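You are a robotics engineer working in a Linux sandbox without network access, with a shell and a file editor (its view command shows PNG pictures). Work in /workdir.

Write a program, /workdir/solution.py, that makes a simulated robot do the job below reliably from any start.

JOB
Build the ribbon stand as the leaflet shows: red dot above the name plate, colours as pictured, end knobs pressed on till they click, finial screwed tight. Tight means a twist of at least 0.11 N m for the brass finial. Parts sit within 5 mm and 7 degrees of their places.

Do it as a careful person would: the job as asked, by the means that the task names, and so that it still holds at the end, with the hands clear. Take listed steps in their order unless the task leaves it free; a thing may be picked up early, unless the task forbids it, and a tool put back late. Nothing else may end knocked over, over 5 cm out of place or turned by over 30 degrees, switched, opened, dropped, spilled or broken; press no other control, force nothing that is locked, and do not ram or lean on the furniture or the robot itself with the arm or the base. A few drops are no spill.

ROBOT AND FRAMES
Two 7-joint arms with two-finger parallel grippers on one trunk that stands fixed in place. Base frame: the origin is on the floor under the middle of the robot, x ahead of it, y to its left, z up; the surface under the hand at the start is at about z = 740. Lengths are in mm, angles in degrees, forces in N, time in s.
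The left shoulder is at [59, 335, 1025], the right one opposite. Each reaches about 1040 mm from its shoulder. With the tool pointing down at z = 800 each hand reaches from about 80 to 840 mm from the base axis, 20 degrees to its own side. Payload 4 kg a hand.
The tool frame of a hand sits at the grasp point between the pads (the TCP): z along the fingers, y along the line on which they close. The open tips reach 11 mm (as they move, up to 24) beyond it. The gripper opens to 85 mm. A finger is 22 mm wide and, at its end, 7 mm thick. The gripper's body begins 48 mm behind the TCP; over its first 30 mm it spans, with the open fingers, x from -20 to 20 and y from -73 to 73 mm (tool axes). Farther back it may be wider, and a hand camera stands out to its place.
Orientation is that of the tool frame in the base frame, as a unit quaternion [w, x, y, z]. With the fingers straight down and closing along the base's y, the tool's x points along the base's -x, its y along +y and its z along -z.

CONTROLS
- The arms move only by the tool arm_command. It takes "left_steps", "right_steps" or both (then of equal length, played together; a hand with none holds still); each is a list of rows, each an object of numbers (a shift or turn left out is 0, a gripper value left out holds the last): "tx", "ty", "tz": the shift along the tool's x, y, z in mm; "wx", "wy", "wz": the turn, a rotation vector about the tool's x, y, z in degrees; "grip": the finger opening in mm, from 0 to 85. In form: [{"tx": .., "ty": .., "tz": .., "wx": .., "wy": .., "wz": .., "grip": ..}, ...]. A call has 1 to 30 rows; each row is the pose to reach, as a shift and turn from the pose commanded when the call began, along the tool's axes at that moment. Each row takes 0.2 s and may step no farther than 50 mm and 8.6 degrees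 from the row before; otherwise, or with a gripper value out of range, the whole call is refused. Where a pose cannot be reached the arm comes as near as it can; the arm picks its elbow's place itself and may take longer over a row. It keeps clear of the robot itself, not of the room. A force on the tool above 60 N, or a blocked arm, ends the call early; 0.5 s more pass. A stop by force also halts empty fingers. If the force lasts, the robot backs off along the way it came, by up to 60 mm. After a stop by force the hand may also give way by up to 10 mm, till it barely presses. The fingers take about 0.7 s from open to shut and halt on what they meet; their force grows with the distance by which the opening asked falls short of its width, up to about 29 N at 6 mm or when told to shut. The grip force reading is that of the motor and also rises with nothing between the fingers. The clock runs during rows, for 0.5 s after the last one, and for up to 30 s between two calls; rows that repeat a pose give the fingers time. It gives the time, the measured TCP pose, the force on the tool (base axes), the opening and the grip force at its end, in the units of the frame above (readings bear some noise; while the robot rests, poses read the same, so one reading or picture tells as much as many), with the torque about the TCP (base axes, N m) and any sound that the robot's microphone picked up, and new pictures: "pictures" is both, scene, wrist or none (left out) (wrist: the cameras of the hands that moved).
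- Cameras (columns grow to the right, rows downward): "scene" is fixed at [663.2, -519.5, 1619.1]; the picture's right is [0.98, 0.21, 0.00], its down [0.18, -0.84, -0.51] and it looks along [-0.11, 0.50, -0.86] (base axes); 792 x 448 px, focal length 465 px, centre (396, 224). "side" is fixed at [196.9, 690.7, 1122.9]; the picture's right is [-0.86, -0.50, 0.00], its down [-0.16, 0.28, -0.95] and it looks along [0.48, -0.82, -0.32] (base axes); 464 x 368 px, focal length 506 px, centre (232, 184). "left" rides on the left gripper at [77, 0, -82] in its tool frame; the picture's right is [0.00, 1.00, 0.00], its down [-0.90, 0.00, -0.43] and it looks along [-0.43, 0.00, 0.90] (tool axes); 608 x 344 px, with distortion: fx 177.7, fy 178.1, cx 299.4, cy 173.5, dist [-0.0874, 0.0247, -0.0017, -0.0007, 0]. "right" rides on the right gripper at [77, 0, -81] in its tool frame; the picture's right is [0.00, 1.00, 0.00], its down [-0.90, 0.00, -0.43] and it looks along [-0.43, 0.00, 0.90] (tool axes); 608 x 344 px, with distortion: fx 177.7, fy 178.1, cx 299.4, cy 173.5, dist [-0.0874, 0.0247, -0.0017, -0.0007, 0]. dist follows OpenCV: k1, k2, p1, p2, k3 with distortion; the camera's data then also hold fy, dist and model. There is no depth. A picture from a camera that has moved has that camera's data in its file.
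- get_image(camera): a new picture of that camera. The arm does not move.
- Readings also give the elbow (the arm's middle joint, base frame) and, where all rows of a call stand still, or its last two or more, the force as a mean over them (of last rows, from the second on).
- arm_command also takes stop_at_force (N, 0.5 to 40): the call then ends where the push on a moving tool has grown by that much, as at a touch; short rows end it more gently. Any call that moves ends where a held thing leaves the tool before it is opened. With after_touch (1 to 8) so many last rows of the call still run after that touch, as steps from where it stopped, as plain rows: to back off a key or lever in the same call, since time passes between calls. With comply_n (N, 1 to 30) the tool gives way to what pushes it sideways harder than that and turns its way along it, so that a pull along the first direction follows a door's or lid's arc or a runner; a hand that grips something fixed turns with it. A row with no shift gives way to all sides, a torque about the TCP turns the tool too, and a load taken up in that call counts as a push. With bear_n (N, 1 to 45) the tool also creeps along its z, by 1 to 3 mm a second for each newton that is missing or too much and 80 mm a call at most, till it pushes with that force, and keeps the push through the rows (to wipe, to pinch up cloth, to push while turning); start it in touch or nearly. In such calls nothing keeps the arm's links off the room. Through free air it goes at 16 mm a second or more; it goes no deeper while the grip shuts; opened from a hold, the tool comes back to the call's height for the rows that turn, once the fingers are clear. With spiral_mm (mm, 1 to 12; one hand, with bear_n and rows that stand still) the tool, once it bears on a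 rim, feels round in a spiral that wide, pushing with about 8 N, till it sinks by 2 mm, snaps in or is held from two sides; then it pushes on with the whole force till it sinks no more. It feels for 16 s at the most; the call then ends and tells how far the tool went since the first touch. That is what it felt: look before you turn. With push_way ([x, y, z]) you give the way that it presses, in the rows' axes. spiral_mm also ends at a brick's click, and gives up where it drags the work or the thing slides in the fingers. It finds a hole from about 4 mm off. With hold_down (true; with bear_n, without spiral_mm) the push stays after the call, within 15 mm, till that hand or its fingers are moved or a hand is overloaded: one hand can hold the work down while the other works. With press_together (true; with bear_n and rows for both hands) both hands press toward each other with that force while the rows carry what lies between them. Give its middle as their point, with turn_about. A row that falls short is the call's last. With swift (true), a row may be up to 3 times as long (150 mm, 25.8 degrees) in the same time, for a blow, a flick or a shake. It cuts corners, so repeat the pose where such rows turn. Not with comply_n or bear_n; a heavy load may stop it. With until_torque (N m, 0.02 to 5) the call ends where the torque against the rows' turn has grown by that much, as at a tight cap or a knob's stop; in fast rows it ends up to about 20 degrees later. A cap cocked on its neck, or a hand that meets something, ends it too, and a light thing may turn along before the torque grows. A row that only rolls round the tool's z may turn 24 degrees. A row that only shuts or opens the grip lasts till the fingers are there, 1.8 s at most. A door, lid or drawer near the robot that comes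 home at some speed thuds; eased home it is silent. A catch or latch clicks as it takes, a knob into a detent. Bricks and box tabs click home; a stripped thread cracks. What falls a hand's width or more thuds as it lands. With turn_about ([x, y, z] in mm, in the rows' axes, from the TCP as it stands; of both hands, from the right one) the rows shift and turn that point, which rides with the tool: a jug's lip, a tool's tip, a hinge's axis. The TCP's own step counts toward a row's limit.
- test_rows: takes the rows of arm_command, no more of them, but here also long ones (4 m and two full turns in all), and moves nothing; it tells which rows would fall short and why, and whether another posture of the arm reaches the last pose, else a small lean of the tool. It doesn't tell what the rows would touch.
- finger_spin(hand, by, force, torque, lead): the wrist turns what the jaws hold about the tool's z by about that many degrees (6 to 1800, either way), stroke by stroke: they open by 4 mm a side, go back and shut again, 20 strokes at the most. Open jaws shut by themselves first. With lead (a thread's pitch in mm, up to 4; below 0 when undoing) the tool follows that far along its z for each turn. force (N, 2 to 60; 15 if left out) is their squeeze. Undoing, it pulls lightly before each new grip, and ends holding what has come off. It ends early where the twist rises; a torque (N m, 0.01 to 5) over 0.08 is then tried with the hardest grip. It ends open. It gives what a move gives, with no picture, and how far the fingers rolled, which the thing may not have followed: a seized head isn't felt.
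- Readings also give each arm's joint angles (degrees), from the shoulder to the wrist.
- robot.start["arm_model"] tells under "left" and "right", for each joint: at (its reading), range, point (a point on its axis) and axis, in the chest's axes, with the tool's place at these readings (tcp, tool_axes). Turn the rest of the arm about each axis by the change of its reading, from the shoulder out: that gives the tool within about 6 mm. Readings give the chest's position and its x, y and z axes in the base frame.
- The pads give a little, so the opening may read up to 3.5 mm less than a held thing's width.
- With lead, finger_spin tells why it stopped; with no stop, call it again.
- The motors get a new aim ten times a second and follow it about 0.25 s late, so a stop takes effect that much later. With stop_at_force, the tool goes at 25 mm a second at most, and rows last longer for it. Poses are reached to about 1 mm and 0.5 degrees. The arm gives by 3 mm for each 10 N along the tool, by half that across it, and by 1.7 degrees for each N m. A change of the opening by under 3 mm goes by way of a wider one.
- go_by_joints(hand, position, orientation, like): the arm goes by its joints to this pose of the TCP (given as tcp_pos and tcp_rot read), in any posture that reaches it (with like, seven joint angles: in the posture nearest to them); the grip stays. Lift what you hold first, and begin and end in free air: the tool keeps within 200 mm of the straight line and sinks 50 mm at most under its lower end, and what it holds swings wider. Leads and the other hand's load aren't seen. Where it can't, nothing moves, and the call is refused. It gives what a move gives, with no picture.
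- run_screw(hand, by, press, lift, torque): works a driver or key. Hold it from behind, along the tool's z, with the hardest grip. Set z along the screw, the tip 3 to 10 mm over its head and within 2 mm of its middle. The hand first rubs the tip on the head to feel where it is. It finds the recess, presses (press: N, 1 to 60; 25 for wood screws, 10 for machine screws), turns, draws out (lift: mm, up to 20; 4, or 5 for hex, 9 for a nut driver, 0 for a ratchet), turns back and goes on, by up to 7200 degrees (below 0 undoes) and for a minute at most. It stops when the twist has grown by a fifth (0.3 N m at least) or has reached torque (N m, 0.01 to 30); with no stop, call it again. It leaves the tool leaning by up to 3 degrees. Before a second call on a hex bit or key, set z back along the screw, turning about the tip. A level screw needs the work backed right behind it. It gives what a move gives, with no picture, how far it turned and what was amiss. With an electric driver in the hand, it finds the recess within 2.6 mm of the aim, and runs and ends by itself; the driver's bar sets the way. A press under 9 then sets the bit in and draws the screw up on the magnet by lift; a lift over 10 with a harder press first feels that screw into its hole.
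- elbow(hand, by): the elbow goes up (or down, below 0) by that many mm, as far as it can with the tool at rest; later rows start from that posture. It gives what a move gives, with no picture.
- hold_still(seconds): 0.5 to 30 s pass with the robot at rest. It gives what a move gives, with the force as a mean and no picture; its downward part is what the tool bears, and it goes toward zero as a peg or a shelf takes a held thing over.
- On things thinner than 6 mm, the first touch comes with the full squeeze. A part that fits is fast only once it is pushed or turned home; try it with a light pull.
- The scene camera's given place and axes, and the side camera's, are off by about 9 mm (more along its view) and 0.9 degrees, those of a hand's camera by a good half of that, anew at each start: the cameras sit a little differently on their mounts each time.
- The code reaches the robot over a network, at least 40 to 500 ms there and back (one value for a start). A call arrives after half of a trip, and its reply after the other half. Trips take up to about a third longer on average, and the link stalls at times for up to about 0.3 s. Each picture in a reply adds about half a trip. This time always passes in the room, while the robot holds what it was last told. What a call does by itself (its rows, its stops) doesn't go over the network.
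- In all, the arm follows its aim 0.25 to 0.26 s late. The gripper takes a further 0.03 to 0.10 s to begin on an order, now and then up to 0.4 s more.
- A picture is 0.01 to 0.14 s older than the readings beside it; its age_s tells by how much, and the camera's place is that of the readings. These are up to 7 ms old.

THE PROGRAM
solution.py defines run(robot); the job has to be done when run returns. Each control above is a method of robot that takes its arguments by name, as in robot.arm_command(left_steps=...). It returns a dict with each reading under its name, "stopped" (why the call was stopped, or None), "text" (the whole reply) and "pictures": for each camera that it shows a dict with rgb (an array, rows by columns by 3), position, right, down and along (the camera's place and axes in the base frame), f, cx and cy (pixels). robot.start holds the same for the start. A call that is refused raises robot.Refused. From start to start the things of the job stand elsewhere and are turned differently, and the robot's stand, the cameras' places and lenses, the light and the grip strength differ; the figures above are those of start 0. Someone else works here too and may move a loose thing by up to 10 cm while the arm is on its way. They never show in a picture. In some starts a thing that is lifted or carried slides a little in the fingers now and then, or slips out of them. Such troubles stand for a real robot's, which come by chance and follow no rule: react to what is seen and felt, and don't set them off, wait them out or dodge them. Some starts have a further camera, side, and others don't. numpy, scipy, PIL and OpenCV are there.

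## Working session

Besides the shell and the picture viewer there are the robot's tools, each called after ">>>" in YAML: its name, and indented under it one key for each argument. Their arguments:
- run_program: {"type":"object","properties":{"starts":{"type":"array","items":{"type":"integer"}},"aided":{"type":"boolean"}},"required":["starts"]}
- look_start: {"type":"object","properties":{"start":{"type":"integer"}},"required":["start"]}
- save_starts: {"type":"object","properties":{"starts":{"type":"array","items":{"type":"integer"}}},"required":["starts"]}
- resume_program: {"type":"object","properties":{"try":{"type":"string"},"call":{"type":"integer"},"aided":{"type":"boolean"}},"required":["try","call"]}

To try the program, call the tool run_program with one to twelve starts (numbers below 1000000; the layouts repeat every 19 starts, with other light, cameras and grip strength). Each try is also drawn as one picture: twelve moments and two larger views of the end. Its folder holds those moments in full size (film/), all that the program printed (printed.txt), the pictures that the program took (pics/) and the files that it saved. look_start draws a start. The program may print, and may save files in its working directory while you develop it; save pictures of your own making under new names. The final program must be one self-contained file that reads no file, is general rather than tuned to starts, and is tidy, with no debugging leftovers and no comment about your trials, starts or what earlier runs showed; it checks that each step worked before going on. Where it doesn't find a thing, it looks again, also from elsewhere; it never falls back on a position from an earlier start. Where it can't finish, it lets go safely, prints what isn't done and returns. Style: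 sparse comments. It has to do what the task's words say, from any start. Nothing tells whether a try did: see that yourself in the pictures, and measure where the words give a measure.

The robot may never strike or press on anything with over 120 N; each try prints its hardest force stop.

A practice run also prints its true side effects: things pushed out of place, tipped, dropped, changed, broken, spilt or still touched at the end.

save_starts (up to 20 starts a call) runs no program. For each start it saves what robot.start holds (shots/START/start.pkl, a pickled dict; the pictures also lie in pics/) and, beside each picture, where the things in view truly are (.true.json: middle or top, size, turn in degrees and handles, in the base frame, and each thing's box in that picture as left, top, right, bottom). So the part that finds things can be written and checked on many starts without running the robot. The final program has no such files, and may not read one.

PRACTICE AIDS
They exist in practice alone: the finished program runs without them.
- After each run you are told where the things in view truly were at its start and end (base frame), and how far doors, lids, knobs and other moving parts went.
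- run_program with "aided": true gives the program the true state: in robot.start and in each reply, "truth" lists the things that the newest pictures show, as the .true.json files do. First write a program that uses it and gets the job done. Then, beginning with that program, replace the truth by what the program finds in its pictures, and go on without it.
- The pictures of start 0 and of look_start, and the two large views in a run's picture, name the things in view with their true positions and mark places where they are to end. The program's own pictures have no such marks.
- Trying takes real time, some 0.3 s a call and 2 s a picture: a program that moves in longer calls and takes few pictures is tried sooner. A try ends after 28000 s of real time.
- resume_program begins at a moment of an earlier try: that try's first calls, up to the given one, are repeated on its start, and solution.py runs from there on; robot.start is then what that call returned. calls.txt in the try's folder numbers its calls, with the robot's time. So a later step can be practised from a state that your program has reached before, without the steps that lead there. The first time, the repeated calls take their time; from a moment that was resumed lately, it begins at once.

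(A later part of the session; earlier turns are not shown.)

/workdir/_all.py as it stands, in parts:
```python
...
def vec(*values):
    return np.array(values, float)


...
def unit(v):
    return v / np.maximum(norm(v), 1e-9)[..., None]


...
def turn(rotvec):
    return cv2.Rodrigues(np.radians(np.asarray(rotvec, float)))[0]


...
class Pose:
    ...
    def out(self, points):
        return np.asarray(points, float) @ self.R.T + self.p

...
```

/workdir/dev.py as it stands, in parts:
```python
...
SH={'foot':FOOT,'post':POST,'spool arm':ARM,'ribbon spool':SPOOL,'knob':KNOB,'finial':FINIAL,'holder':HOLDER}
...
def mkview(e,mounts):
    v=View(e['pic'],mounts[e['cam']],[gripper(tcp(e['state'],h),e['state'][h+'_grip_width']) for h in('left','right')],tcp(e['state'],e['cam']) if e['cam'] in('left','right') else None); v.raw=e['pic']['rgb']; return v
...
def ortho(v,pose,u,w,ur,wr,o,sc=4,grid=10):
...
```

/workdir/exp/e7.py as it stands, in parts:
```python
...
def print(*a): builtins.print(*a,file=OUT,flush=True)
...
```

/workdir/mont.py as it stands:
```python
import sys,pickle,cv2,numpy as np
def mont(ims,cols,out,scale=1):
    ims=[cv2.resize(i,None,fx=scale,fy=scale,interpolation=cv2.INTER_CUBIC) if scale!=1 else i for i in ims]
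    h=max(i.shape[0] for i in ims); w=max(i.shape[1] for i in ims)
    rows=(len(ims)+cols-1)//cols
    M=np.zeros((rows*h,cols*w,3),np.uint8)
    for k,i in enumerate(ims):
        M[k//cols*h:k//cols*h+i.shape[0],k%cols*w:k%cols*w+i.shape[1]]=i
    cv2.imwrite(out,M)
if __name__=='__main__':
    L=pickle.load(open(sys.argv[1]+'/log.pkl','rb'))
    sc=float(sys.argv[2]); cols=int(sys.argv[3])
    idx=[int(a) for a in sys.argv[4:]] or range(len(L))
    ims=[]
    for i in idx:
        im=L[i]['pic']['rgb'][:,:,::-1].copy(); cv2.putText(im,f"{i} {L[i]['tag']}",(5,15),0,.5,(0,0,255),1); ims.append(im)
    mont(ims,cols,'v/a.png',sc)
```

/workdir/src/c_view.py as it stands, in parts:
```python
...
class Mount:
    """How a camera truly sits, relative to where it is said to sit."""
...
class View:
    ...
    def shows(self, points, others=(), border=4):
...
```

>>> run_program:
  starts: [38,42,44,45,47,48,49,51,52,53,54,55]
  aided: true

```text
start 38: the program ran to its end; ended at 77 s after 26 calls; force stops 0; side effects: none; picture: runs/009_start38/film.png
truly, at the start (base frame, mm): iron foot middle [617.0, -41.0, 761.0], turned -46.0 degrees; wooden post middle [702.0, 268.0, 848.0], turned -84.0 degrees; spool arm middle [555.0, 180.0, 789.0], turned -84.0 degrees; small red ribbon spool middle [630.0, -207.0, 755.0], turned -127.0 degrees; spool arm middle [563.0, 110.0, 789.0], turned -84.0 degrees; small gold ribbon spool middle [762.0, -311.0, 755.0], turned 128.0 degrees; spool arm middle [625.0, 188.0, 789.0], turned -84.0 degrees; small blue ribbon spool middle [413.0, -325.0, 755.0], turned -138.0 degrees; spool arm middle [633.0, 118.0, 789.0], turned -84.0 degrees; small pink ribbon spool middle [650.0, -323.0, 755.0], turned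 -168.0 degrees; brass finial middle [570.0, -298.0, 758.0], turned -49.0 degrees; end knob middle [438.0, 162.0, 750.0], turned 93.0 degrees; end knob middle [466.0, -107.0, 750.0], turned -163.0 degrees; end knob middle [462.0, 73.0, 750.0], turned -70.0 degrees; end knob middle [403.0, -120.0, 750.0], turned -132.0 degrees; arm holder middle [594.0, 149.0, 755.0], turned -84.0 degrees
truly, at the end (base frame, mm): iron foot middle [617.0, -41.0, 761.0], turned -46.0 degrees; wooden post middle [702.0, 268.0, 848.0], turned -84.0 degrees; spool arm middle [555.0, 180.0, 789.0], turned -84.0 degrees; small red ribbon spool middle [630.0, -207.0, 755.0], turned -127.0 degrees; spool arm middle [563.0, 110.0, 789.0], turned -84.0 degrees; small gold ribbon spool middle [762.0, -311.0, 755.0], turned 128.0 degrees; spool arm middle [625.0, 188.0, 789.0], turned -84.0 degrees; small blue ribbon spool middle [413.0, -325.0, 755.0], turned -138.0 degrees; spool arm middle [633.0, 118.0, 789.0], turned -84.0 degrees; small pink ribbon spool middle [650.0, -323.0, 755.0], turned -168.0 degrees; brass finial middle [570.0, -298.0, 758.0], turned -49.0 degrees; end knob middle [438.0, 162.0, 750.0], turned 93.0 degrees; end knob middle [466.0, -107.0, 750.0], turned -163.0 degrees; end knob middle [462.0, 73.0, 750.0], turned -70.0 degrees; end knob middle [403.0, -120.0, 750.0], turned -132.0 degrees

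start 42: the program ran to its end; ended at 78 s after 26 calls; force stops 0; side effects: none; picture: runs/009_start42/film.png
truly, at the start (base frame, mm): iron foot middle [580.0, 35.0, 761.0], turned -133.0 degrees; wooden post middle [437.0, 343.0, 848.0], turned -14.0 degrees; spool arm middle [475.0, 245.0, 789.0], turned -95.0 degrees; small red ribbon spool middle [489.0, -400.0, 755.0], turned -107.0 degrees; spool arm middle [469.0, 175.0, 789.0], turned -95.0 degrees; small gold ribbon spool middle [766.0, -283.0, 755.0], turned 85.0 degrees; spool arm middle [545.0, 239.0, 789.0], turned -95.0 degrees; small blue ribbon spool middle [539.0, -257.0, 755.0], turned -155.0 degrees; spool arm middle [539.0, 170.0, 789.0], turned -95.0 degrees; small pink ribbon spool middle [458.0, -148.0, 755.0], turned 29.0 degrees; brass finial middle [581.0, -122.0, 758.0], turned 126.0 degrees; end knob middle [626.0, 251.0, 750.0], turned -84.0 degrees; end knob middle [376.0, 79.0, 750.0], turned -94.0 degrees; end knob middle [415.0, 2.0, 750.0], turned 154.0 degrees; end knob middle [681.0, -228.0, 750.0], turned 35.0 degrees; arm holder middle [507.0, 207.0, 755.0], turned -95.0 degrees
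truly, at the end (base frame, mm): iron foot middle [580.0, 35.0, 761.0], turned -133.0 degrees; wooden post middle [437.0, 343.0, 848.0], turned -14.0 degrees; spool arm middle [475.0, 245.0, 789.0], turned -95.0 degrees; small red ribbon spool middle [489.0, -400.0, 755.0], turned -107.0 degrees; spool arm middle [469.0, 175.0, 789.0], turned -95.0 degrees; small gold ribbon spool middle [766.0, -283.0, 755.0], turned 85.0 degrees; spool arm middle [545.0, 239.0, 789.0], turned -95.0 degrees; small blue ribbon spool middle [539.0, -257.0, 755.0], turned -155.0 degrees; spool arm middle [539.0, 170.0, 789.0], turned -95.0 degrees; small pink ribbon spool middle [458.0, -148.0, 755.0], turned 29.0 degrees; brass finial middle [581.0, -122.0, 758.0], turned 126.0 degrees; end knob middle [626.0, 251.0, 750.0], turned -84.0 degrees; end knob middle [376.0, 79.0, 750.0], turned -94.0 degrees; end knob middle [415.0, 2.0, 750.0], turned 154.0 degrees; end knob middle [681.0, -228.0, 750.0], turned 35.0 degrees; arm holder middle [507.0, 207.0, 755.0], turned -95.0 degrees

start 44: the program ran to its end; ended at 78 s after 26 calls; force stops 0; side effects: none; picture: runs/009_start44/film.png
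truly, at the start (base frame, mm): iron foot middle [467.0, 35.0, 761.0], turned 1.0 degrees; wooden post middle [539.0, 374.0, 848.0], turned 86.0 degrees; spool arm middle [381.0, 321.0, 789.0], turned -85.0 degrees; small red ribbon spool middle [448.0, -204.0, 755.0], turned 101.0 degrees; spool arm middle [387.0, 252.0, 789.0], turned -85.0 degrees; small gold ribbon spool middle [619.0, -21.0, 755.0], turned -74.0 degrees; spool arm middle [450.0, 328.0, 789.0], turned -85.0 degrees; small blue ribbon spool middle [652.0, -166.0, 755.0], turned -142.0 degrees; spool arm middle [457.0, 258.0, 789.0], turned -85.0 degrees; small pink ribbon spool middle [586.0, -342.0, 755.0], turned -142.0 degrees; brass finial middle [478.0, -120.0, 758.0], turned -97.0 degrees; end knob middle [393.0, 410.0, 750.0], turned -165.0 degrees; end knob middle [623.0, 209.0, 750.0], turned -100.0 degrees; end knob middle [459.0, 126.0, 750.0], turned -87.0 degrees; end knob middle [528.0, -116.0, 750.0], turned -179.0 degrees; arm holder middle [419.0, 290.0, 755.0], turned -85.0 degrees
truly, at the end (base frame, mm): iron foot middle [467.0, 35.0, 761.0], turned 1.0 degrees; wooden post middle [539.0, 374.0, 848.0], turned 86.0 degrees; spool arm middle [381.0, 321.0, 789.0], turned -85.0 degrees; small red ribbon spool middle [448.0, -204.0, 755.0], turned 101.0 degrees; spool arm middle [387.0, 252.0, 789.0], turned -85.0 degrees; small gold ribbon spool middle [619.0, -21.0, 755.0], turned -74.0 degrees; spool arm middle [450.0, 328.0, 789.0], turned -85.0 degrees; small blue ribbon spool middle [652.0, -166.0, 755.0], turned -142.0 degrees; spool arm middle [457.0, 258.0, 789.0], turned -85.0 degrees; small pink ribbon spool middle [586.0, -342.0, 755.0], turned -142.0 degrees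; brass finial middle [478.0, -120.0, 758.0], turned -97.0 degrees; end knob middle [393.0, 410.0, 750.0], turned -165.0 degrees; end knob middle [623.0, 209.0, 750.0], turned -100.0 degrees; end knob middle [459.0, 126.0, 750.0], turned -87.0 degrees; end knob middle [528.0, -116.0, 750.0], turned -179.0 degrees; arm holder middle [419.0, 290.0, 755.0], turned -85.0 degrees

start 45: the program ran to its end; ended at 78 s after 26 calls; force stops 0; side effects: none; picture: runs/009_start45/film.png
truly, at the start (base frame, mm): iron foot middle [581.0, 153.0, 761.0], turned -84.0 degrees; wooden post middle [404.0, 46.0, 848.0], turned 121.0 degrees; spool arm middle [392.0, 313.0, 789.0], turned -81.0 degrees; small red ribbon spool middle [516.0, -383.0, 755.0], turned -61.0 degrees; spool arm middle [404.0, 244.0, 789.0], turned -81.0 degrees; small gold ribbon spool middle [619.0, -367.0, 755.0], turned 44.0 degrees; spool arm middle [461.0, 324.0, 789.0], turned -81.0 degrees; small blue ribbon spool middle [469.0, -252.0, 755.0], turned -14.0 degrees; spool arm middle [473.0, 255.0, 789.0], turned -81.0 degrees; small pink ribbon spool middle [516.0, -32.0, 755.0], turned -79.0 degrees; brass finial middle [601.0, -239.0, 758.0], turned 148.0 degrees; end knob middle [498.0, 399.0, 750.0], turned 67.0 degrees; end knob middle [337.0, 99.0, 750.0], turned -116.0 degrees; end knob middle [295.0, 45.0, 750.0], turned -23.0 degrees; end knob middle [287.0, -93.0, 750.0], turned -128.0 degrees; arm holder middle [433.0, 284.0, 755.0], turned -81.0 degrees
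truly, at the end (base frame, mm): iron foot middle [581.0, 153.0, 761.0], turned -84.0 degrees; wooden post middle [404.0, 46.0, 848.0], turned 121.0 degrees; spool arm middle [392.0, 313.0, 789.0], turned -81.0 degrees; small red ribbon spool middle [516.0, -383.0, 755.0], turned -61.0 degrees; spool arm middle [404.0, 244.0, 789.0], turned -81.0 degrees; small gold ribbon spool middle [619.0, -367.0, 755.0], turned 44.0 degrees; spool arm middle [461.0, 324.0, 789.0], turned -81.0 degrees; small blue ribbon spool middle [469.0, -252.0, 755.0], turned -14.0 degrees; spool arm middle [473.0, 255.0, 789.0], turned -81.0 degrees; small pink ribbon spool middle [516.0, -32.0, 755.0], turned -79.0 degrees; brass finial middle [601.0, -239.0, 758.0], turned 148.0 degrees; end knob middle [498.0, 399.0, 750.0], turned 67.0 degrees; end knob middle [337.0, 99.0, 750.0], turned -116.0 degrees; end knob middle [295.0, 45.0, 750.0], turned -23.0 degrees; end knob middle [287.0, -93.0, 750.0], turned -128.0 degrees; arm holder middle [433.0, 284.0, 755.0], turned -81.0 degrees

start 47: the program ran to its end; ended at 84 s after 26 calls; force stops 0; side effects: none; picture: runs/009_start47/film.png
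truly, at the start (base frame, mm): iron foot middle [562.0, 80.0, 761.0], turned -103.0 degrees; wooden post middle [417.0, 177.0, 848.0], turned -131.0 degrees; spool arm middle [500.0, 324.0, 789.0], turned -99.0 degrees; small red ribbon spool middle [406.0, -84.0, 755.0], turned 161.0 degrees; spool arm middle [489.0, 255.0, 789.0], turned -99.0 degrees; small gold ribbon spool middle [611.0, -119.0, 755.0], turned 173.0 degrees; spool arm middle [569.0, 313.0, 789.0], turned -99.0 degrees; small blue ribbon spool middle [382.0, -191.0, 755.0], turned -138.0 degrees; spool arm middle [558.0, 244.0, 789.0], turned -99.0 degrees; small pink ribbon spool middle [702.0, -300.0, 755.0], turned -43.0 degrees; brass finial middle [547.0, -247.0, 758.0], turned 170.0 degrees; end knob middle [649.0, 251.0, 750.0], turned 22.0 degrees; end knob middle [380.0, -7.0, 750.0], turned 43.0 degrees; end knob middle [611.0, -50.0, 750.0], turned -49.0 degrees; end knob middle [517.0, -102.0, 750.0], turned -143.0 degrees; arm holder middle [529.0, 284.0, 755.0], turned -99.0 degrees
truly, at the end (base frame, mm): iron foot middle [562.0, 80.0, 761.0], turned -103.0 degrees; wooden post middle [417.0, 177.0, 848.0], turned -131.0 degrees; spool arm middle [500.0, 324.0, 789.0], turned -99.0 degrees; small red ribbon spool middle [406.0, -84.0, 755.0], turned 161.0 degrees; spool arm middle [489.0, 255.0, 789.0], turned -99.0 degrees; small gold ribbon spool middle [611.0, -119.0, 755.0], turned 173.0 degrees; spool arm middle [569.0, 313.0, 789.0], turned -99.0 degrees; small blue ribbon spool middle [382.0, -191.0, 755.0], turned -138.0 degrees; spool arm middle [558.0, 244.0, 789.0], turned -99.0 degrees; small pink ribbon spool middle [702.0, -300.0, 755.0], turned -43.0 degrees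; brass finial middle [547.0, -247.0, 758.0], turned 170.0 degrees; end knob middle [649.0, 251.0, 750.0], turned 22.0 degrees; end knob middle [380.0, -7.0, 750.0], turned 43.0 degrees; end knob middle [611.0, -50.0, 750.0], turned -49.0 degrees; end knob middle [517.0, -102.0, 750.0], turned -143.0 degrees; arm holder middle [529.0, 284.0, 755.0], turned -99.0 degrees

start 48: the program ran to its end; ended at 85 s after 26 calls; force stops 0; side effects: none; picture: runs/009_start48/film.png
truly, at the start (base frame, mm): iron foot middle [546.0, 26.0, 761.0], turned 129.0 degrees; wooden post middle [399.0, 291.0, 848.0], turned -157.0 degrees; spool arm middle [501.0, 319.0, 789.0], turned -71.0 degrees; small red ribbon spool middle [464.0, -229.0, 755.0], turned 98.0 degrees; spool arm middle [524.0, 252.0, 789.0], turned -71.0 degrees; small gold ribbon spool middle [632.0, -145.0, 755.0], turned -7.0 degrees; spool arm middle [568.0, 341.0, 789.0], turned -71.0 degrees; small blue ribbon spool middle [480.0, -136.0, 755.0], turned 120.0 degrees; spool arm middle [590.0, 275.0, 789.0], turned -71.0 degrees; small pink ribbon spool middle [368.0, -333.0, 755.0], turned -31.0 degrees; brass finial middle [639.0, -236.0, 758.0], turned -10.0 degrees; end knob middle [566.0, 176.0, 750.0], turned 74.0 degrees; end knob middle [351.0, -30.0, 750.0], turned -34.0 degrees; end knob middle [391.0, 61.0, 750.0], turned -80.0 degrees; end knob middle [621.0, -335.0, 750.0], turned 72.0 degrees; arm holder middle [546.0, 297.0, 755.0], turned -71.0 degrees
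truly, at the end (base frame, mm): iron foot middle [546.0, 26.0, 761.0], turned 129.0 degrees; wooden post middle [399.0, 291.0, 848.0], turned -157.0 degrees; spool arm middle [501.0, 319.0, 789.0], turned -71.0 degrees; small red ribbon spool middle [464.0, -229.0, 755.0], turned 98.0 degrees; spool arm middle [524.0, 252.0, 789.0], turned -71.0 degrees; small gold ribbon spool middle [632.0, -145.0, 755.0], turned -7.0 degrees; spool arm middle [568.0, 341.0, 789.0], turned -71.0 degrees; small blue ribbon spool middle [480.0, -136.0, 755.0], turned 120.0 degrees; spool arm middle [590.0, 275.0, 789.0], turned -71.0 degrees; small pink ribbon spool middle [368.0, -333.0, 755.0], turned -31.0 degrees; brass finial middle [639.0, -236.0, 758.0], turned -10.0 degrees; end knob middle [566.0, 176.0, 750.0], turned 74.0 degrees; end knob middle [351.0, -30.0, 750.0], turned -34.0 degrees; end knob middle [391.0, 61.0, 750.0], turned -80.0 degrees; end knob middle [621.0, -335.0, 750.0], turned 72.0 degrees; arm holder middle [546.0, 297.0, 755.0], turned -71.0 degrees

start 49: the program ran to its end; ended at 86 s after 26 calls; force stops 0; side effects: none; picture: runs/009_start49/film.png
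truly, at the start (base frame, mm): iron foot middle [530.0, 13.0, 761.0], turned 96.0 degrees; wooden post middle [542.0, 184.0, 848.0], turned -51.0 degrees; spool arm middle [332.0, 109.0, 789.0], turned -88.0 degrees; small red ribbon spool middle [639.0, -401.0, 755.0], turned 171.0 degrees; spool arm middle [334.0, 39.0, 789.0], turned -88.0 degrees; small gold ribbon spool middle [400.0, -150.0, 755.0], turned -12.0 degrees; spool arm middle [402.0, 111.0, 789.0], turned -88.0 degrees; small blue ribbon spool middle [527.0, -231.0, 755.0], turned -4.0 degrees; spool arm middle [404.0, 41.0, 789.0], turned -88.0 degrees; small pink ribbon spool middle [524.0, -383.0, 755.0], turned -120.0 degrees; brass finial middle [314.0, -366.0, 758.0], turned 15.0 degrees; end knob middle [245.0, 102.0, 750.0], turned -6.0 degrees; end knob middle [425.0, -65.0, 750.0], turned 81.0 degrees; end knob middle [278.0, -159.0, 750.0], turned -126.0 degrees; end knob middle [368.0, -226.0, 750.0], turned 162.0 degrees; arm holder middle [368.0, 75.0, 755.0], turned -88.0 degrees
truly, at the end (base frame, mm): iron foot middle [530.0, 13.0, 761.0], turned 96.0 degrees; wooden post middle [542.0, 184.0, 848.0], turned -51.0 degrees; spool arm middle [332.0, 109.0, 789.0], turned -88.0 degrees; small red ribbon spool middle [639.0, -401.0, 755.0], turned 171.0 degrees; spool arm middle [334.0, 39.0, 789.0], turned -88.0 degrees; small gold ribbon spool middle [400.0, -150.0, 755.0], turned -12.0 degrees; spool arm middle [402.0, 111.0, 789.0], turned -88.0 degrees; small blue ribbon spool middle [527.0, -231.0, 755.0], turned -4.0 degrees; spool arm middle [404.0, 41.0, 789.0], turned -88.0 degrees; small pink ribbon spool middle [524.0, -383.0, 755.0], turned -120.0 degrees; brass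 finial middle [314.0, -366.0, 758.0], turned 15.0 degrees; end knob middle [245.0, 102.0, 750.0], turned -6.0 degrees; end knob middle [425.0, -65.0, 750.0], turned 81.0 degrees; end knob middle [278.0, -159.0, 750.0], turned -126.0 degrees; end knob middle [368.0, -226.0, 750.0], turned 162.0 degrees

start 51: the program ran to its end; ended at 79 s after 26 calls; force stops 0; side effects: none; picture: runs/009_start51/film.png
truly, at the start (base frame, mm): iron foot middle [562.0, 151.0, 761.0], turned -13.0 degrees; wooden post middle [740.0, 349.0, 848.0], turned -104.0 degrees; spool arm middle [490.0, 346.0, 789.0], turned -85.0 degrees; small red ribbon spool middle [533.0, -385.0, 755.0], turned 12.0 degrees; spool arm middle [497.0, 277.0, 789.0], turned -85.0 degrees; small gold ribbon spool middle [502.0, -201.0, 755.0], turned 128.0 degrees; spool arm middle [560.0, 353.0, 789.0], turned -85.0 degrees; small blue ribbon spool middle [395.0, -154.0, 755.0], turned -76.0 degrees; spool arm middle [567.0, 283.0, 789.0], turned -85.0 degrees; small pink ribbon spool middle [630.0, -55.0, 755.0], turned 31.0 degrees; brass finial middle [584.0, -246.0, 758.0], turned -110.0 degrees; end knob middle [445.0, 208.0, 750.0], turned -82.0 degrees; end knob middle [413.0, 93.0, 750.0], turned -97.0 degrees; end knob middle [418.0, 23.0, 750.0], turned 49.0 degrees; end knob middle [583.0, -149.0, 750.0], turned 64.0 degrees; arm holder middle [529.0, 315.0, 755.0], turned -85.0 degrees
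truly, at the end (base frame, mm): iron foot middle [562.0, 151.0, 761.0], turned -13.0 degrees; wooden post middle [740.0, 349.0, 848.0], turned -104.0 degrees; spool arm middle [490.0, 346.0, 789.0], turned -85.0 degrees; small red ribbon spool middle [533.0, -385.0, 755.0], turned 12.0 degrees; spool arm middle [497.0, 277.0, 789.0], turned -85.0 degrees; small gold ribbon spool middle [502.0, -201.0, 755.0], turned 128.0 degrees; spool arm middle [560.0, 353.0, 789.0], turned -85.0 degrees; small blue ribbon spool middle [395.0, -154.0, 755.0], turned -76.0 degrees; spool arm middle [567.0, 283.0, 789.0], turned -85.0 degrees; small pink ribbon spool middle [630.0, -55.0, 755.0], turned 31.0 degrees; brass finial middle [584.0, -246.0, 758.0], turned -110.0 degrees; end knob middle [445.0, 208.0, 750.0], turned -82.0 degrees; end knob middle [413.0, 93.0, 750.0], turned -97.0 degrees; end knob middle [418.0, 23.0, 750.0], turned 49.0 degrees; end knob middle [583.0, -149.0, 750.0], turned 64.0 degrees; arm holder middle [529.0, 315.0, 755.0], turned -85.0 degrees

start 52: the program ran to its end; ended at 82 s after 26 calls; force stops 0; side effects: none; picture: runs/009_start52/film.png
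truly, at the start (base frame, mm): iron foot middle [447.0, 47.0, 761.0], turned 105.0 degrees; wooden post middle [590.0, 286.0, 848.0], turned -84.0 degrees; spool arm middle [325.0, 254.0, 789.0], turned -72.0 degrees; small red ribbon spool middle [302.0, -320.0, 755.0], turned -1.0 degrees; spool arm middle [346.0, 188.0, 789.0], turned -72.0 degrees; small gold ribbon spool middle [540.0, -438.0, 755.0], turned -174.0 degrees; spool arm middle [391.0, 276.0, 789.0], turned -72.0 degrees; small blue ribbon spool middle [428.0, -130.0, 755.0], turned -125.0 degrees; spool arm middle [413.0, 209.0, 789.0], turned -72.0 degrees; small pink ribbon spool middle [460.0, -236.0, 755.0], turned -174.0 degrees; brass finial middle [366.0, -335.0, 758.0], turned 171.0 degrees; end knob middle [256.0, 172.0, 750.0], turned 36.0 degrees; end knob middle [332.0, 125.0, 750.0], turned -20.0 degrees; end knob middle [274.0, 58.0, 750.0], turned -132.0 degrees; end knob middle [341.0, -165.0, 750.0], turned 104.0 degrees; arm holder middle [369.0, 232.0, 755.0], turned -72.0 degrees
truly, at the end (base frame, mm): iron foot middle [447.0, 47.0, 761.0], turned 105.0 degrees; wooden post middle [590.0, 286.0, 848.0], turned -84.0 degrees; spool arm middle [325.0, 254.0, 789.0], turned -72.0 degrees; small red ribbon spool middle [302.0, -320.0, 755.0], turned -1.0 degrees; spool arm middle [346.0, 188.0, 789.0], turned -72.0 degrees; small gold ribbon spool middle [540.0, -438.0, 755.0], turned -174.0 degrees; spool arm middle [391.0, 276.0, 789.0], turned -72.0 degrees; small blue ribbon spool middle [428.0, -130.0, 755.0], turned -125.0 degrees; spool arm middle [413.0, 209.0, 789.0], turned -72.0 degrees; small pink ribbon spool middle [460.0, -236.0, 755.0], turned -174.0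 degrees; brass finial middle [366.0, -335.0, 758.0], turned 171.0 degrees; end knob middle [256.0, 172.0, 750.0], turned 36.0 degrees; end knob middle [332.0, 125.0, 750.0], turned -20.0 degrees; end knob middle [274.0, 58.0, 750.0], turned -132.0 degrees; end knob middle [341.0, -165.0, 750.0], turned 104.0 degrees; arm holder middle [369.0, 232.0, 755.0], turned -72.0 degrees

start 53: the program ran to its end; ended at 89 s after 26 calls; force stops 0; side effects: none; picture: runs/009_start53/film.png
truly, at the start (base frame, mm): iron foot middle [493.0, -44.0, 761.0], turned -179.0 degrees; wooden post middle [592.0, 238.0, 848.0], turned -82.0 degrees; spool arm middle [378.0, 282.0, 789.0], turned -105.0 degrees; small red ribbon spool middle [353.0, -29.0, 755.0], turned 170.0 degrees; spool arm middle [360.0, 215.0, 789.0], turned -105.0 degrees; small gold ribbon spool middle [594.0, -373.0, 755.0], turned 126.0 degrees; spool arm middle [445.0, 264.0, 789.0], turned -105.0 degrees; small blue ribbon spool middle [455.0, -286.0, 755.0], turned 41.0 degrees; spool arm middle [427.0, 197.0, 789.0], turned -105.0 degrees; small pink ribbon spool middle [615.0, -242.0, 755.0], turned -73.0 degrees; brass finial middle [806.0, -267.0, 758.0], turned 42.0 degrees; end knob middle [527.0, 169.0, 750.0], turned -152.0 degrees; end knob middle [565.0, 74.0, 750.0], turned 43.0 degrees; end knob middle [621.0, 18.0, 750.0], turned 159.0 degrees; end knob middle [609.0, -99.0, 750.0], turned -154.0 degrees; arm holder middle [403.0, 239.0, 755.0], turned -105.0 degrees
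truly, at the end (base frame, mm): iron foot middle [493.0, -44.0, 761.0], turned -179.0 degrees; wooden post middle [592.0, 238.0, 848.0], turned -82.0 degrees; spool arm middle [378.0, 282.0, 789.0], turned -105.0 degrees; small red ribbon spool middle [353.0, -29.0, 755.0], turned 170.0 degrees; spool arm middle [360.0, 215.0, 789.0], turned -105.0 degrees; small gold ribbon spool middle [594.0, -373.0, 755.0], turned 126.0 degrees; spool arm middle [445.0, 264.0, 789.0], turned -105.0 degrees; small blue ribbon spool middle [455.0, -286.0, 755.0], turned 41.0 degrees; spool arm middle [427.0, 197.0, 789.0], turned -105.0 degrees; small pink ribbon spool middle [615.0, -242.0, 755.0], turned -73.0 degrees; brass finial middle [806.0, -267.0, 758.0], turned 42.0 degrees; end knob middle [527.0, 169.0, 750.0], turned -152.0 degrees; end knob middle [565.0, 74.0, 750.0], turned 43.0 degrees; end knob middle [621.0, 18.0, 750.0], turned 159.0 degrees; end knob middle [609.0, -99.0, 750.0], turned -154.0 degrees; arm holder middle [403.0, 239.0, 755.0], turned -105.0 degrees

start 54: the program ran to its end; ended at 88 s after 26 calls; force stops 0; side effects: none; picture: runs/009_start54/film.png
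truly, at the start (base frame, mm): iron foot middle [597.0, -23.0, 761.0], turned 97.0 degrees; wooden post middle [784.0, 253.0, 848.0], turned 77.0 degrees; spool arm middle [523.0, 334.0, 789.0], turned -79.0 degrees; small red ribbon spool middle [466.0, -374.0, 755.0], turned 113.0 degrees; spool arm middle [537.0, 266.0, 789.0], turned -79.0 degrees; small gold ribbon spool middle [623.0, -164.0, 755.0], turned 8.0 degrees; spool arm middle [592.0, 348.0, 789.0], turned -79.0 degrees; small blue ribbon spool middle [607.0, -272.0, 755.0], turned 72.0 degrees; spool arm middle [606.0, 279.0, 789.0], turned -79.0 degrees; small pink ribbon spool middle [483.0, -250.0, 755.0], turned -75.0 degrees; brass finial middle [650.0, -380.0, 758.0], turned -130.0 degrees; end knob middle [463.0, 401.0, 750.0], turned -117.0 degrees; end knob middle [404.0, 28.0, 750.0], turned -83.0 degrees; end knob middle [473.0, -132.0, 750.0], turned 93.0 degrees; end knob middle [707.0, -50.0, 750.0], turned -127.0 degrees; arm holder middle [564.0, 307.0, 755.0], turned -79.0 degrees
truly, at the end (base frame, mm): iron foot middle [597.0, -23.0, 761.0], turned 97.0 degrees; wooden post middle [784.0, 253.0, 848.0], turned 77.0 degrees; spool arm middle [523.0, 334.0, 789.0], turned -79.0 degrees; small red ribbon spool middle [466.0, -374.0, 755.0], turned 113.0 degrees; spool arm middle [537.0, 266.0, 789.0], turned -79.0 degrees; small gold ribbon spool middle [623.0, -164.0, 755.0], turned 8.0 degrees; spool arm middle [592.0, 348.0, 789.0], turned -79.0 degrees; small blue ribbon spool middle [607.0, -272.0, 755.0], turned 72.0 degrees; spool arm middle [606.0, 279.0, 789.0], turned -79.0 degrees; small pink ribbon spool middle [483.0, -250.0, 755.0], turned -75.0 degrees; brass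 finial middle [650.0, -380.0, 758.0], turned -130.0 degrees; end knob middle [463.0, 401.0, 750.0], turned -117.0 degrees; end knob middle [404.0, 28.0, 750.0], turned -83.0 degrees; end knob middle [473.0, -132.0, 750.0], turned 93.0 degrees; end knob middle [707.0, -50.0, 750.0], turned -127.0 degrees; arm holder middle [564.0, 307.0, 755.0], turned -79.0 degrees

start 55: the program ran to its end; ended at 85 s after 26 calls; force stops 0; side effects: none; picture: runs/009_start55/film.png
truly, at the start (base frame, mm): iron foot middle [595.0, 44.0, 761.0], turned 110.0 degrees; wooden post middle [478.0, 347.0, 848.0], turned -55.0 degrees; spool arm middle [413.0, 250.0, 789.0], turned -91.0 degrees; small red ribbon spool middle [372.0, -237.0, 755.0], turned -3.0 degrees; spool arm middle [412.0, 180.0, 789.0], turned -91.0 degrees; small gold ribbon spool middle [506.0, -374.0, 755.0], turned -104.0 degrees; spool arm middle [483.0, 249.0, 789.0], turned -91.0 degrees; small blue ribbon spool middle [699.0, -398.0, 755.0], turned 41.0 degrees; spool arm middle [482.0, 179.0, 789.0], turned -91.0 degrees; small pink ribbon spool middle [647.0, -276.0, 755.0], turned -167.0 degrees; brass finial middle [491.0, -136.0, 758.0], turned -138.0 degrees; end knob middle [603.0, 185.0, 750.0], turned -96.0 degrees; end knob middle [412.0, 70.0, 750.0], turned -164.0 degrees; end knob middle [415.0, -172.0, 750.0], turned -64.0 degrees; end knob middle [668.0, -114.0, 750.0], turned 162.0 degrees; arm holder middle [447.0, 214.0, 755.0], turned -91.0 degrees
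truly, at the end (base frame, mm): iron foot middle [595.0, 44.0, 761.0], turned 110.0 degrees; wooden post middle [478.0, 347.0, 848.0], turned -55.0 degrees; spool arm middle [413.0, 250.0, 789.0], turned -91.0 degrees; small red ribbon spool middle [372.0, -237.0, 755.0], turned -3.0 degrees; spool arm middle [412.0, 180.0, 789.0], turned -91.0 degrees; small gold ribbon spool middle [506.0, -374.0, 755.0], turned -104.0 degrees; spool arm middle [483.0, 249.0, 789.0], turned -91.0 degrees; small blue ribbon spool middle [699.0, -398.0, 755.0], turned 41.0 degrees; spool arm middle [482.0, 179.0, 789.0], turned -91.0 degrees; small pink ribbon spool middle [647.0, -276.0, 755.0], turned -167.0 degrees; brass finial middle [491.0, -136.0, 758.0], turned -138.0 degrees; end knob middle [603.0, 185.0, 750.0], turned -96.0 degrees; end knob middle [412.0, 70.0, 750.0], turned -164.0 degrees; end knob middle [415.0, -172.0, 750.0], turned -64.0 degrees; end knob middle [668.0, -114.0, 750.0], turned 162.0 degrees; arm holder middle [447.0, 214.0, 755.0], turned -91.0 degrees
```

```bash
cd /workdir && cat > t.py <<'E'
from dev import *
D=sorted(glob.glob('runs/007_*')+glob.glob('runs/009_*'))
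ims=[]
for d in D:
    L=pickle.load(open(d+'/log.pkl','rb'))
    lf=[t for e in L for t in (e['truth'] or []) if 'leaflet' in t['name']][0]
    oth={t['name']:t['centre'] for e in L for t in (e['truth'] or []) if not any(k in t['name'] for k in list(SH)+['leaflet'])}
    print(d[9:],lf['centre'],lf['size'],lf['yaw'],lf['tilt'],oth)
    mounts={c:Mount() for c in('left','right','scene','side')}
    pose=Pose(vec(*lf['centre'][:2],740),turn(lf['yaw']*Z))
    w=unit(vec(0,193,265))
    best=None
    for i in(5,10,8,13):
        v=mkview(L[i],mounts)
        a,b=np.meshgrid(np.linspace(-210,210,10),np.linspace(0,140,5))
        s=v.shows(pose.out(vec(0,-96,0)+a[...,None]*X+b[...,None]*w).reshape(-1,3)).mean()
        if best is None or s>best[0]+.1: best=s,v
    ims.append(ortho(best[1],pose,X,w,(-220,220),(-10,150),vec(0,-96,0),1.1,1000))
mont(ims,3,'v/a.png')
E
python3 t.py
```

```text
start12 [775.0, 14.0, 873.0] [420.0, 193.0, 265.0] -90.0 0 {}
start20 [794.0, 97.0, 873.0] [420.0, 193.0, 265.0] -85.0 0 {}Traceback (most recent call last):
  File "/workdir/t.py", line 6, in <module>
    lf=[t for e in L for t in (e['truth'] or []) if 'leaflet' in t['name']][0]
       ~~~~~~~~~~~~~~~~~~~~~~~~~~~~~~~~~~~~~~~~~~~~~~~~~~~~~~~~~~~~~~~~~~~~^^^
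IndexError: list index out of range
```

View /workdir/v/a.png

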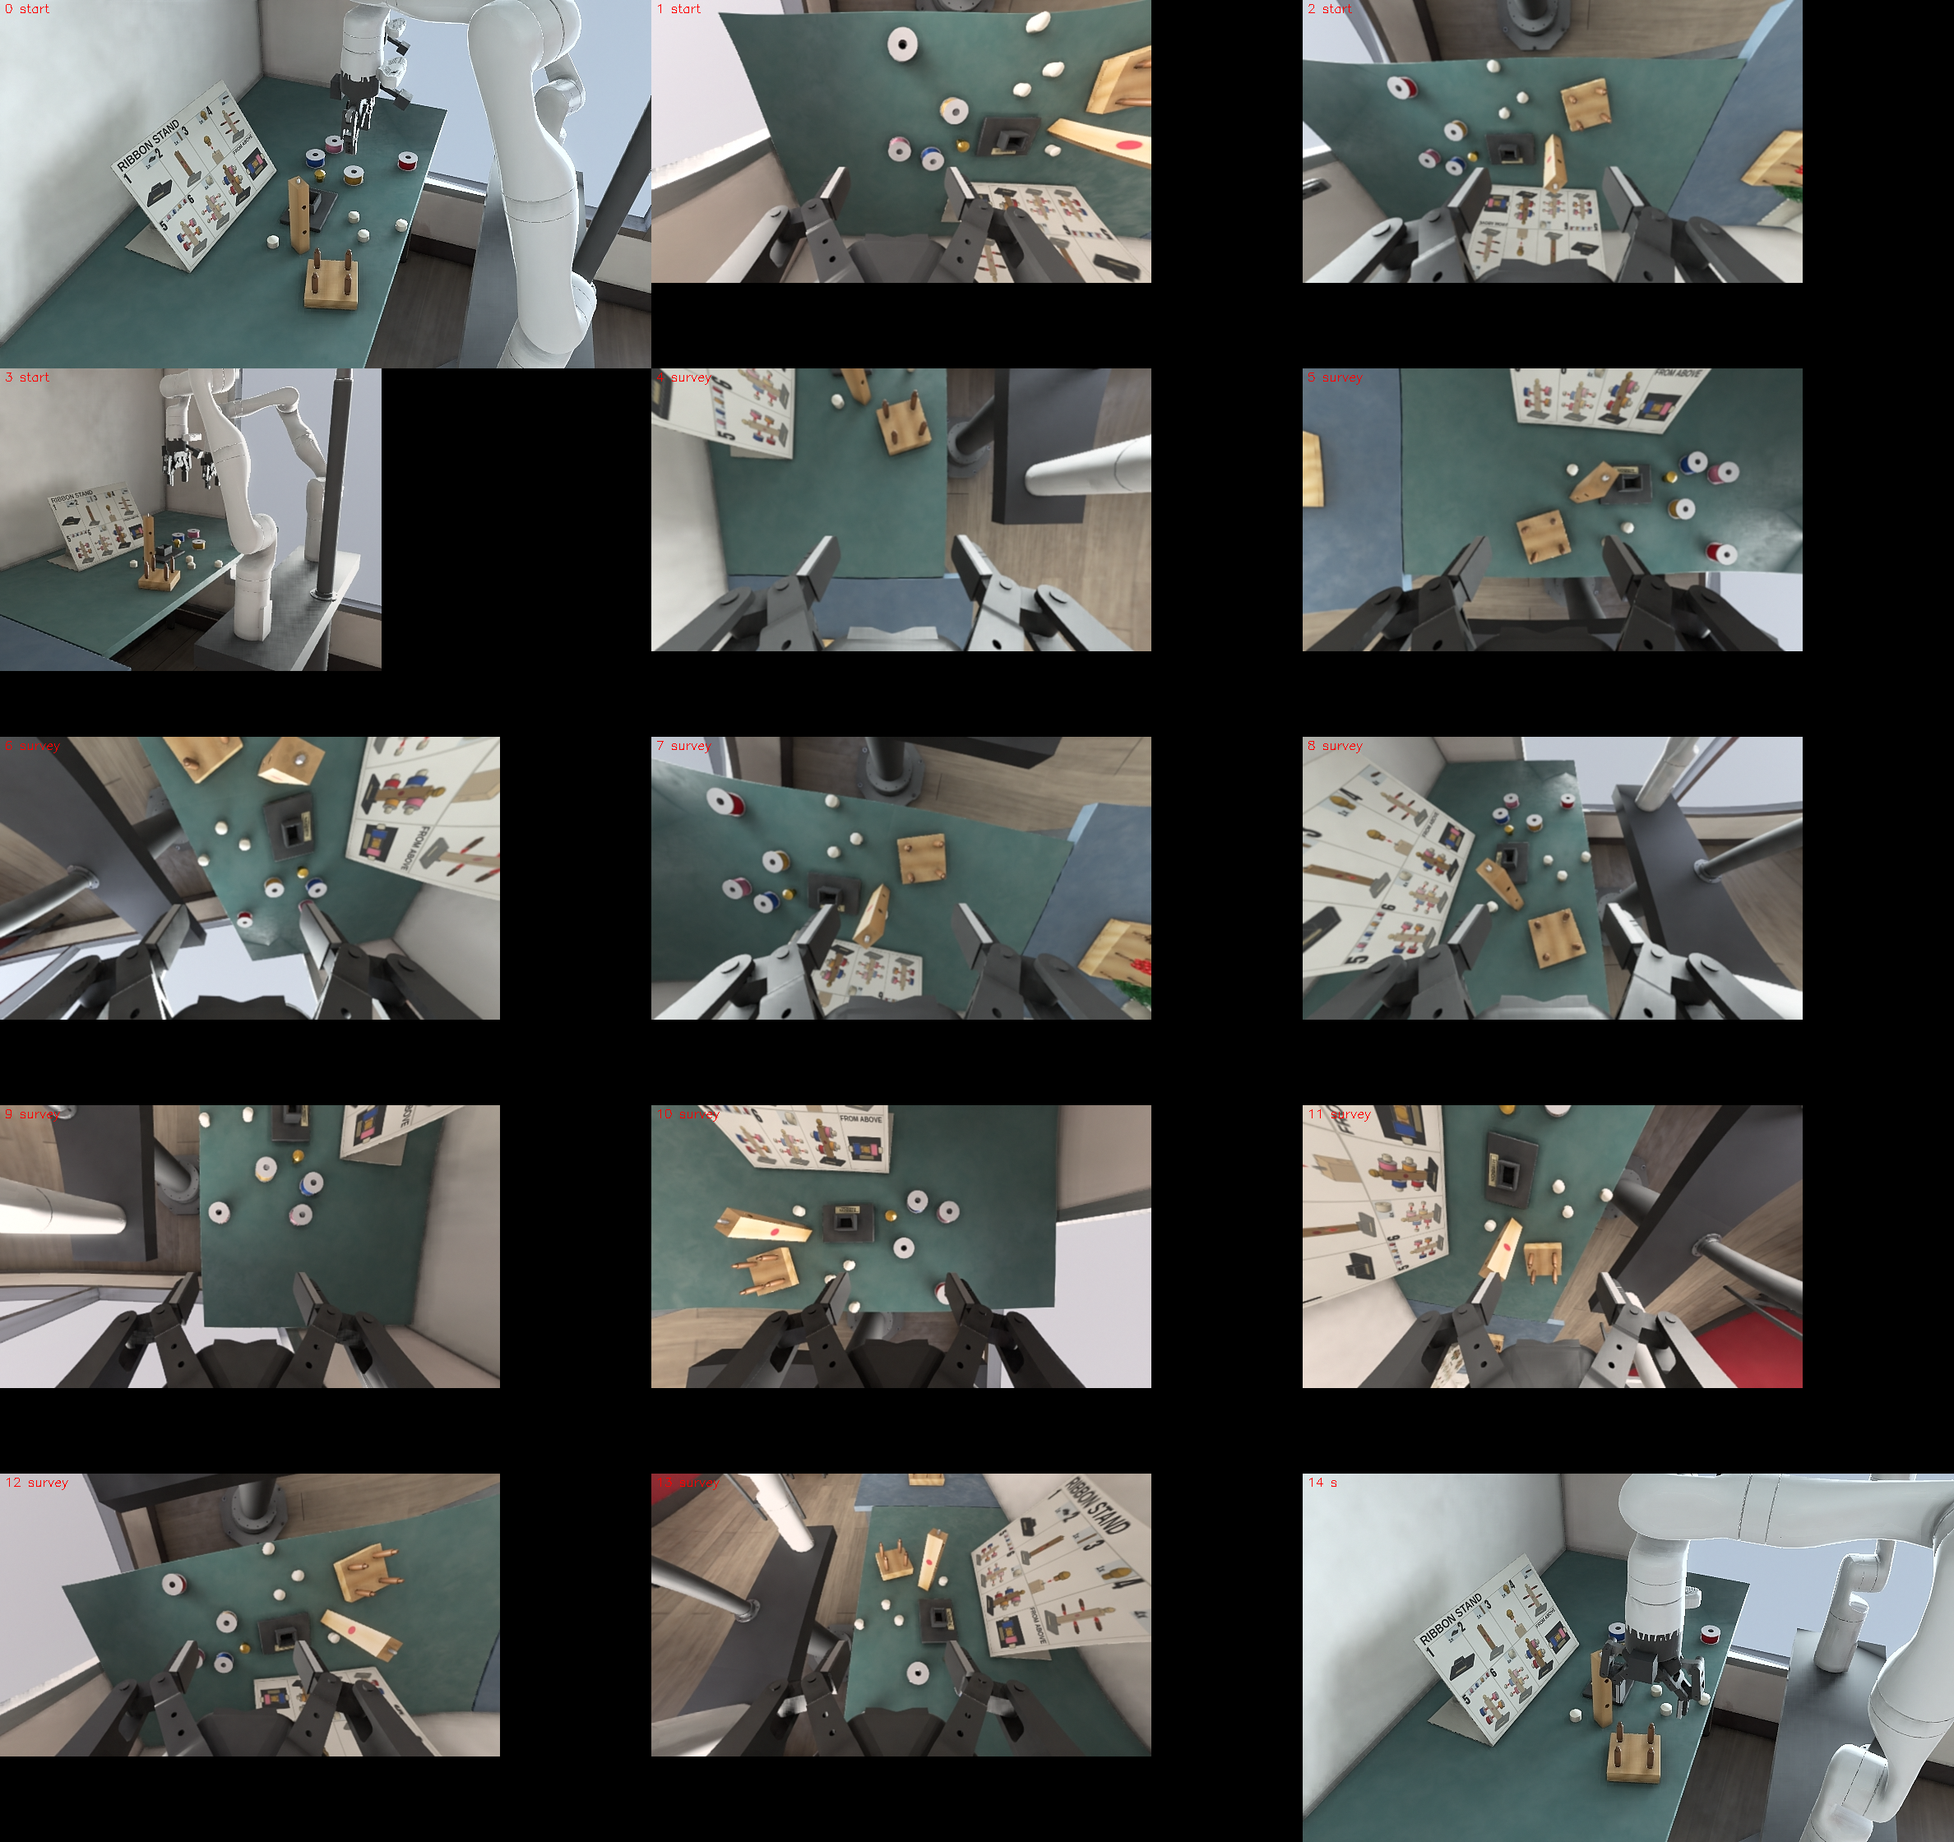

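```bash
cd /workdir && rm -f v/a.png && cat > t.py <<'E'
from dev import *
D=sorted(glob.glob('runs/007_*')+glob.glob('runs/009_*'))
ims=[]
for d in D:
    L=pickle.load(open(d+'/log.pkl','rb'))
    lf=[t for e in L for t in (e['truth'] or []) if 'leaflet' in t['name']]
    print(d[9:],[(t['centre'],t['yaw']) for t in lf[:1]],end='; ')
    ims.append(L[5]['pic']['rgb'][:115,190:560,::-1])
mont(ims,3,'v/a.png',1.7)
E
python3 t.py
```

```text
start12 [([775.0, 14.0, 873.0], -90.0)]; start20 [([794.0, 97.0, 873.0], -85.0)]; start21 []; start22 [([753.0, 32.0, 873.0], -75.0)]; start24 [([767.0, 49.0, 873.0], -89.0)]; start27 [([791.0, 41.0, 873.0], -92.0)]; start38 []; start42 []; start44 []; start45 [([782.0, 18.0, 873.0], -89.0)]; start47 [([782.0, 1.0, 873.0], -93.0)]; start48 [([811.0, 35.0, 873.0], -88.0)]; start49 [([733.0, -126.0, 873.0], -96.0)]; start51 [([817.0, 20.0, 873.0], -84.0)]; start52 [([696.0, -43.0, 873.0], -82.0)]; start53 []; start54 [([860.0, -74.0, 873.0], -95.0)]; start55 []; 
```

View /workdir/v/a.png

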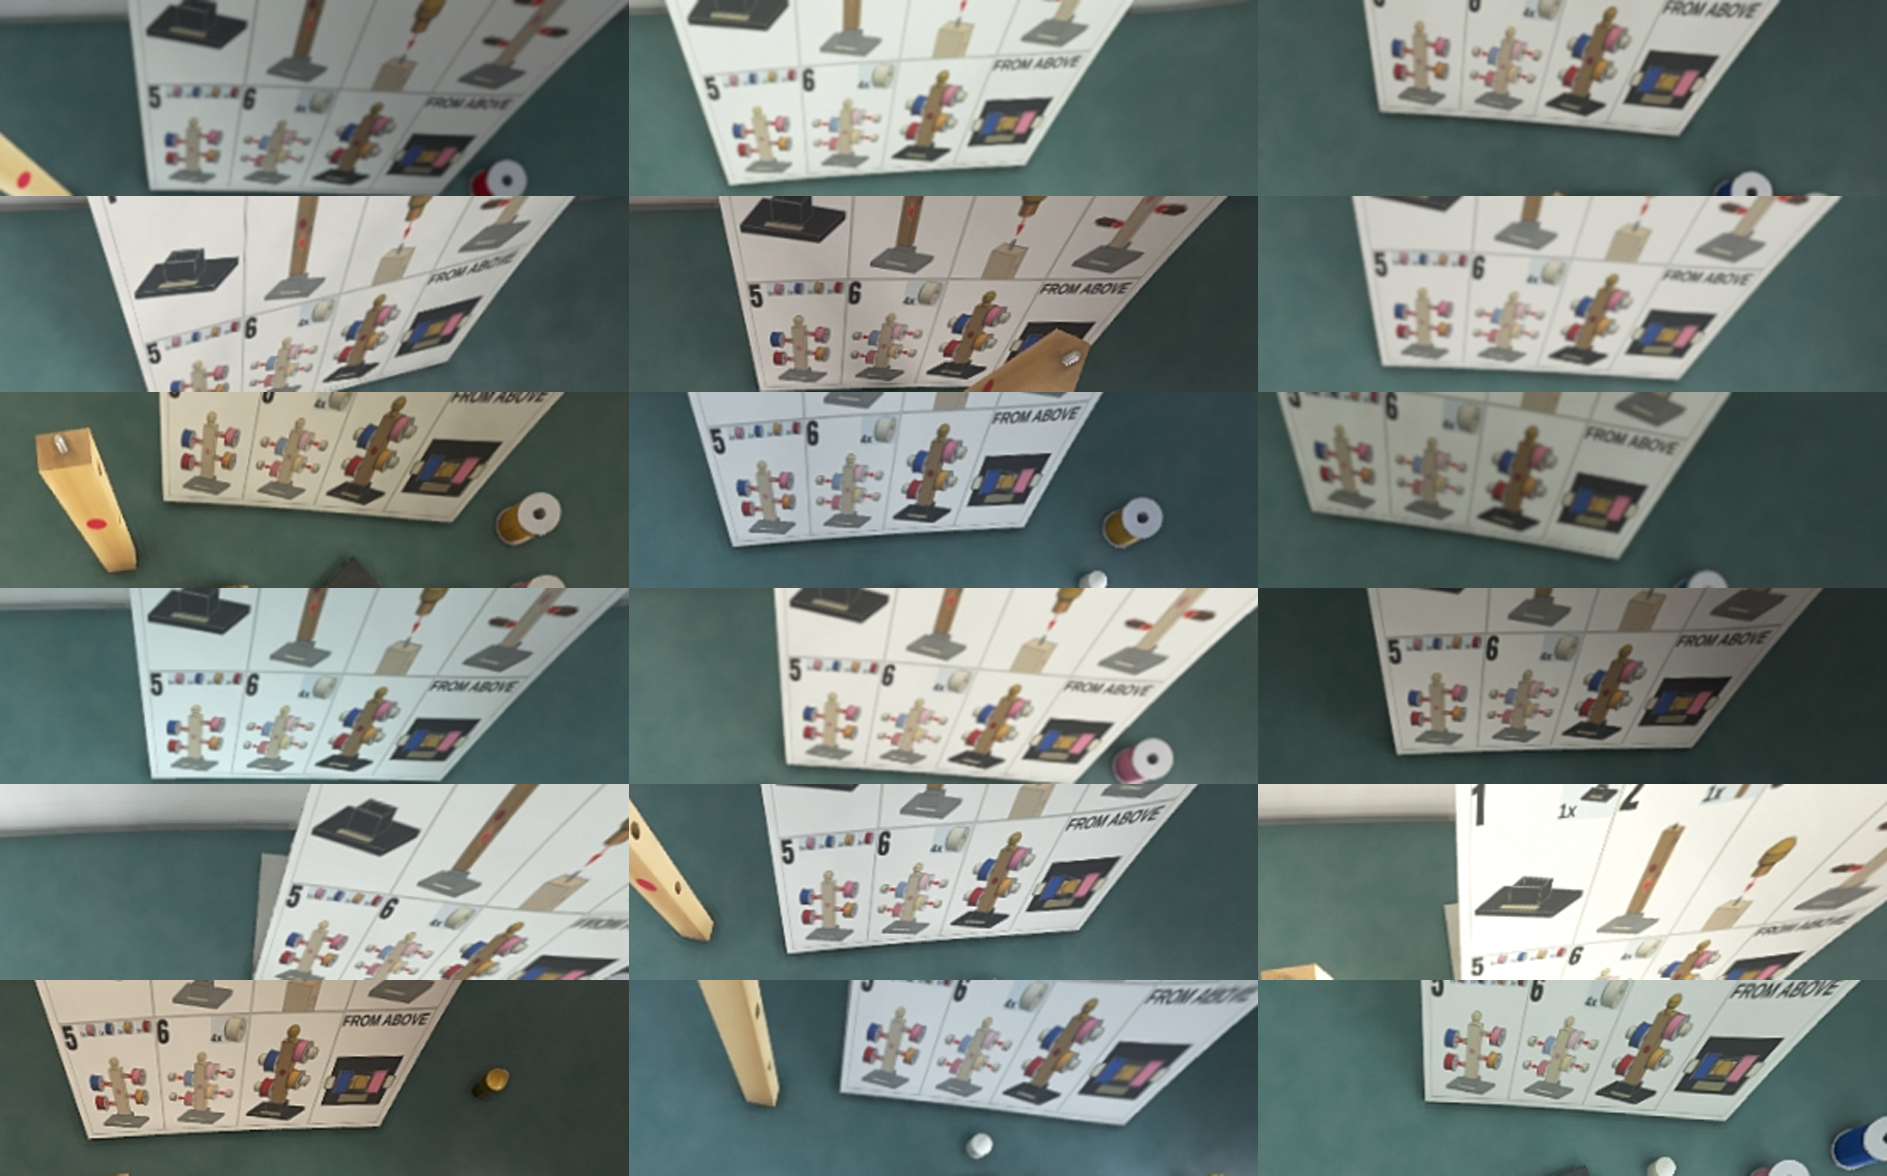

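```bash
cd /workdir && rm -f v/a.png && cat > t.py <<'E'
from dev import *
L=pickle.load(open('runs/008_start9/log.pkl','rb'))
ims=[]
mounts={c:Mount() for c in('left','right','scene','side')}
for i,e in enumerate(L):
    if e['tag']=='side':
        v=mkview(e,mounts)
        ims.append(ortho(v,Pose(vec(560,29,0)),Y,Z,(-40,110),(840,950),vec(0,0,0),3))
for i,e in enumerate(L):
    if e['tag'] in('aim',): ims.append(cv2.resize(e['pic']['rgb'][120:300,180:420,::-1],None,fx=1.85,fy=1.85,interpolation=cv2.INTER_CUBIC))
print([(t['name'],t['centre'],t['size'],t['tilt'],t['yaw'],t['foot_top_z']) for t in L[-1]['truth'] if t['centre'][2]>800])
print(L[-1]['truth'][0])
mont(ims,4,'v/a.png',1)
E
python3 t.py
```

```text
[('wooden post', [560.0, 26.0, 861.0], [40.0, 28.0, 216.0], 2, -90.0, [752.0, 969.0]), ('small red ribbon spool', [560.0, 61.0, 898.0], [56.0, 56.0, 30.0], 90, 3.0, [870.0, 926.0]), ('spool arm', [560.0, 55.0, 899.0], [15.0, 15.0, 82.0], 90, 0.0, [890.0, 908.0]), ('brass finial', [560.0, 22.0, 976.0], [30.0, 30.0, 36.0], 2, 170.0, [957.0, 994.0]), ('end knob', [560.0, 97.0, 899.0], [28.0, 28.0, 21.0], 90, 180.0, [881.0, 917.0])]
{'name': 'iron foot', 'centre': [560.0, 29.0, 761.0], 'size': [150.0, 110.0, 42.0], 'yaw': -90.0, 'tilt': 0, 'foot_top_z': [740.0, 782.0]}
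```

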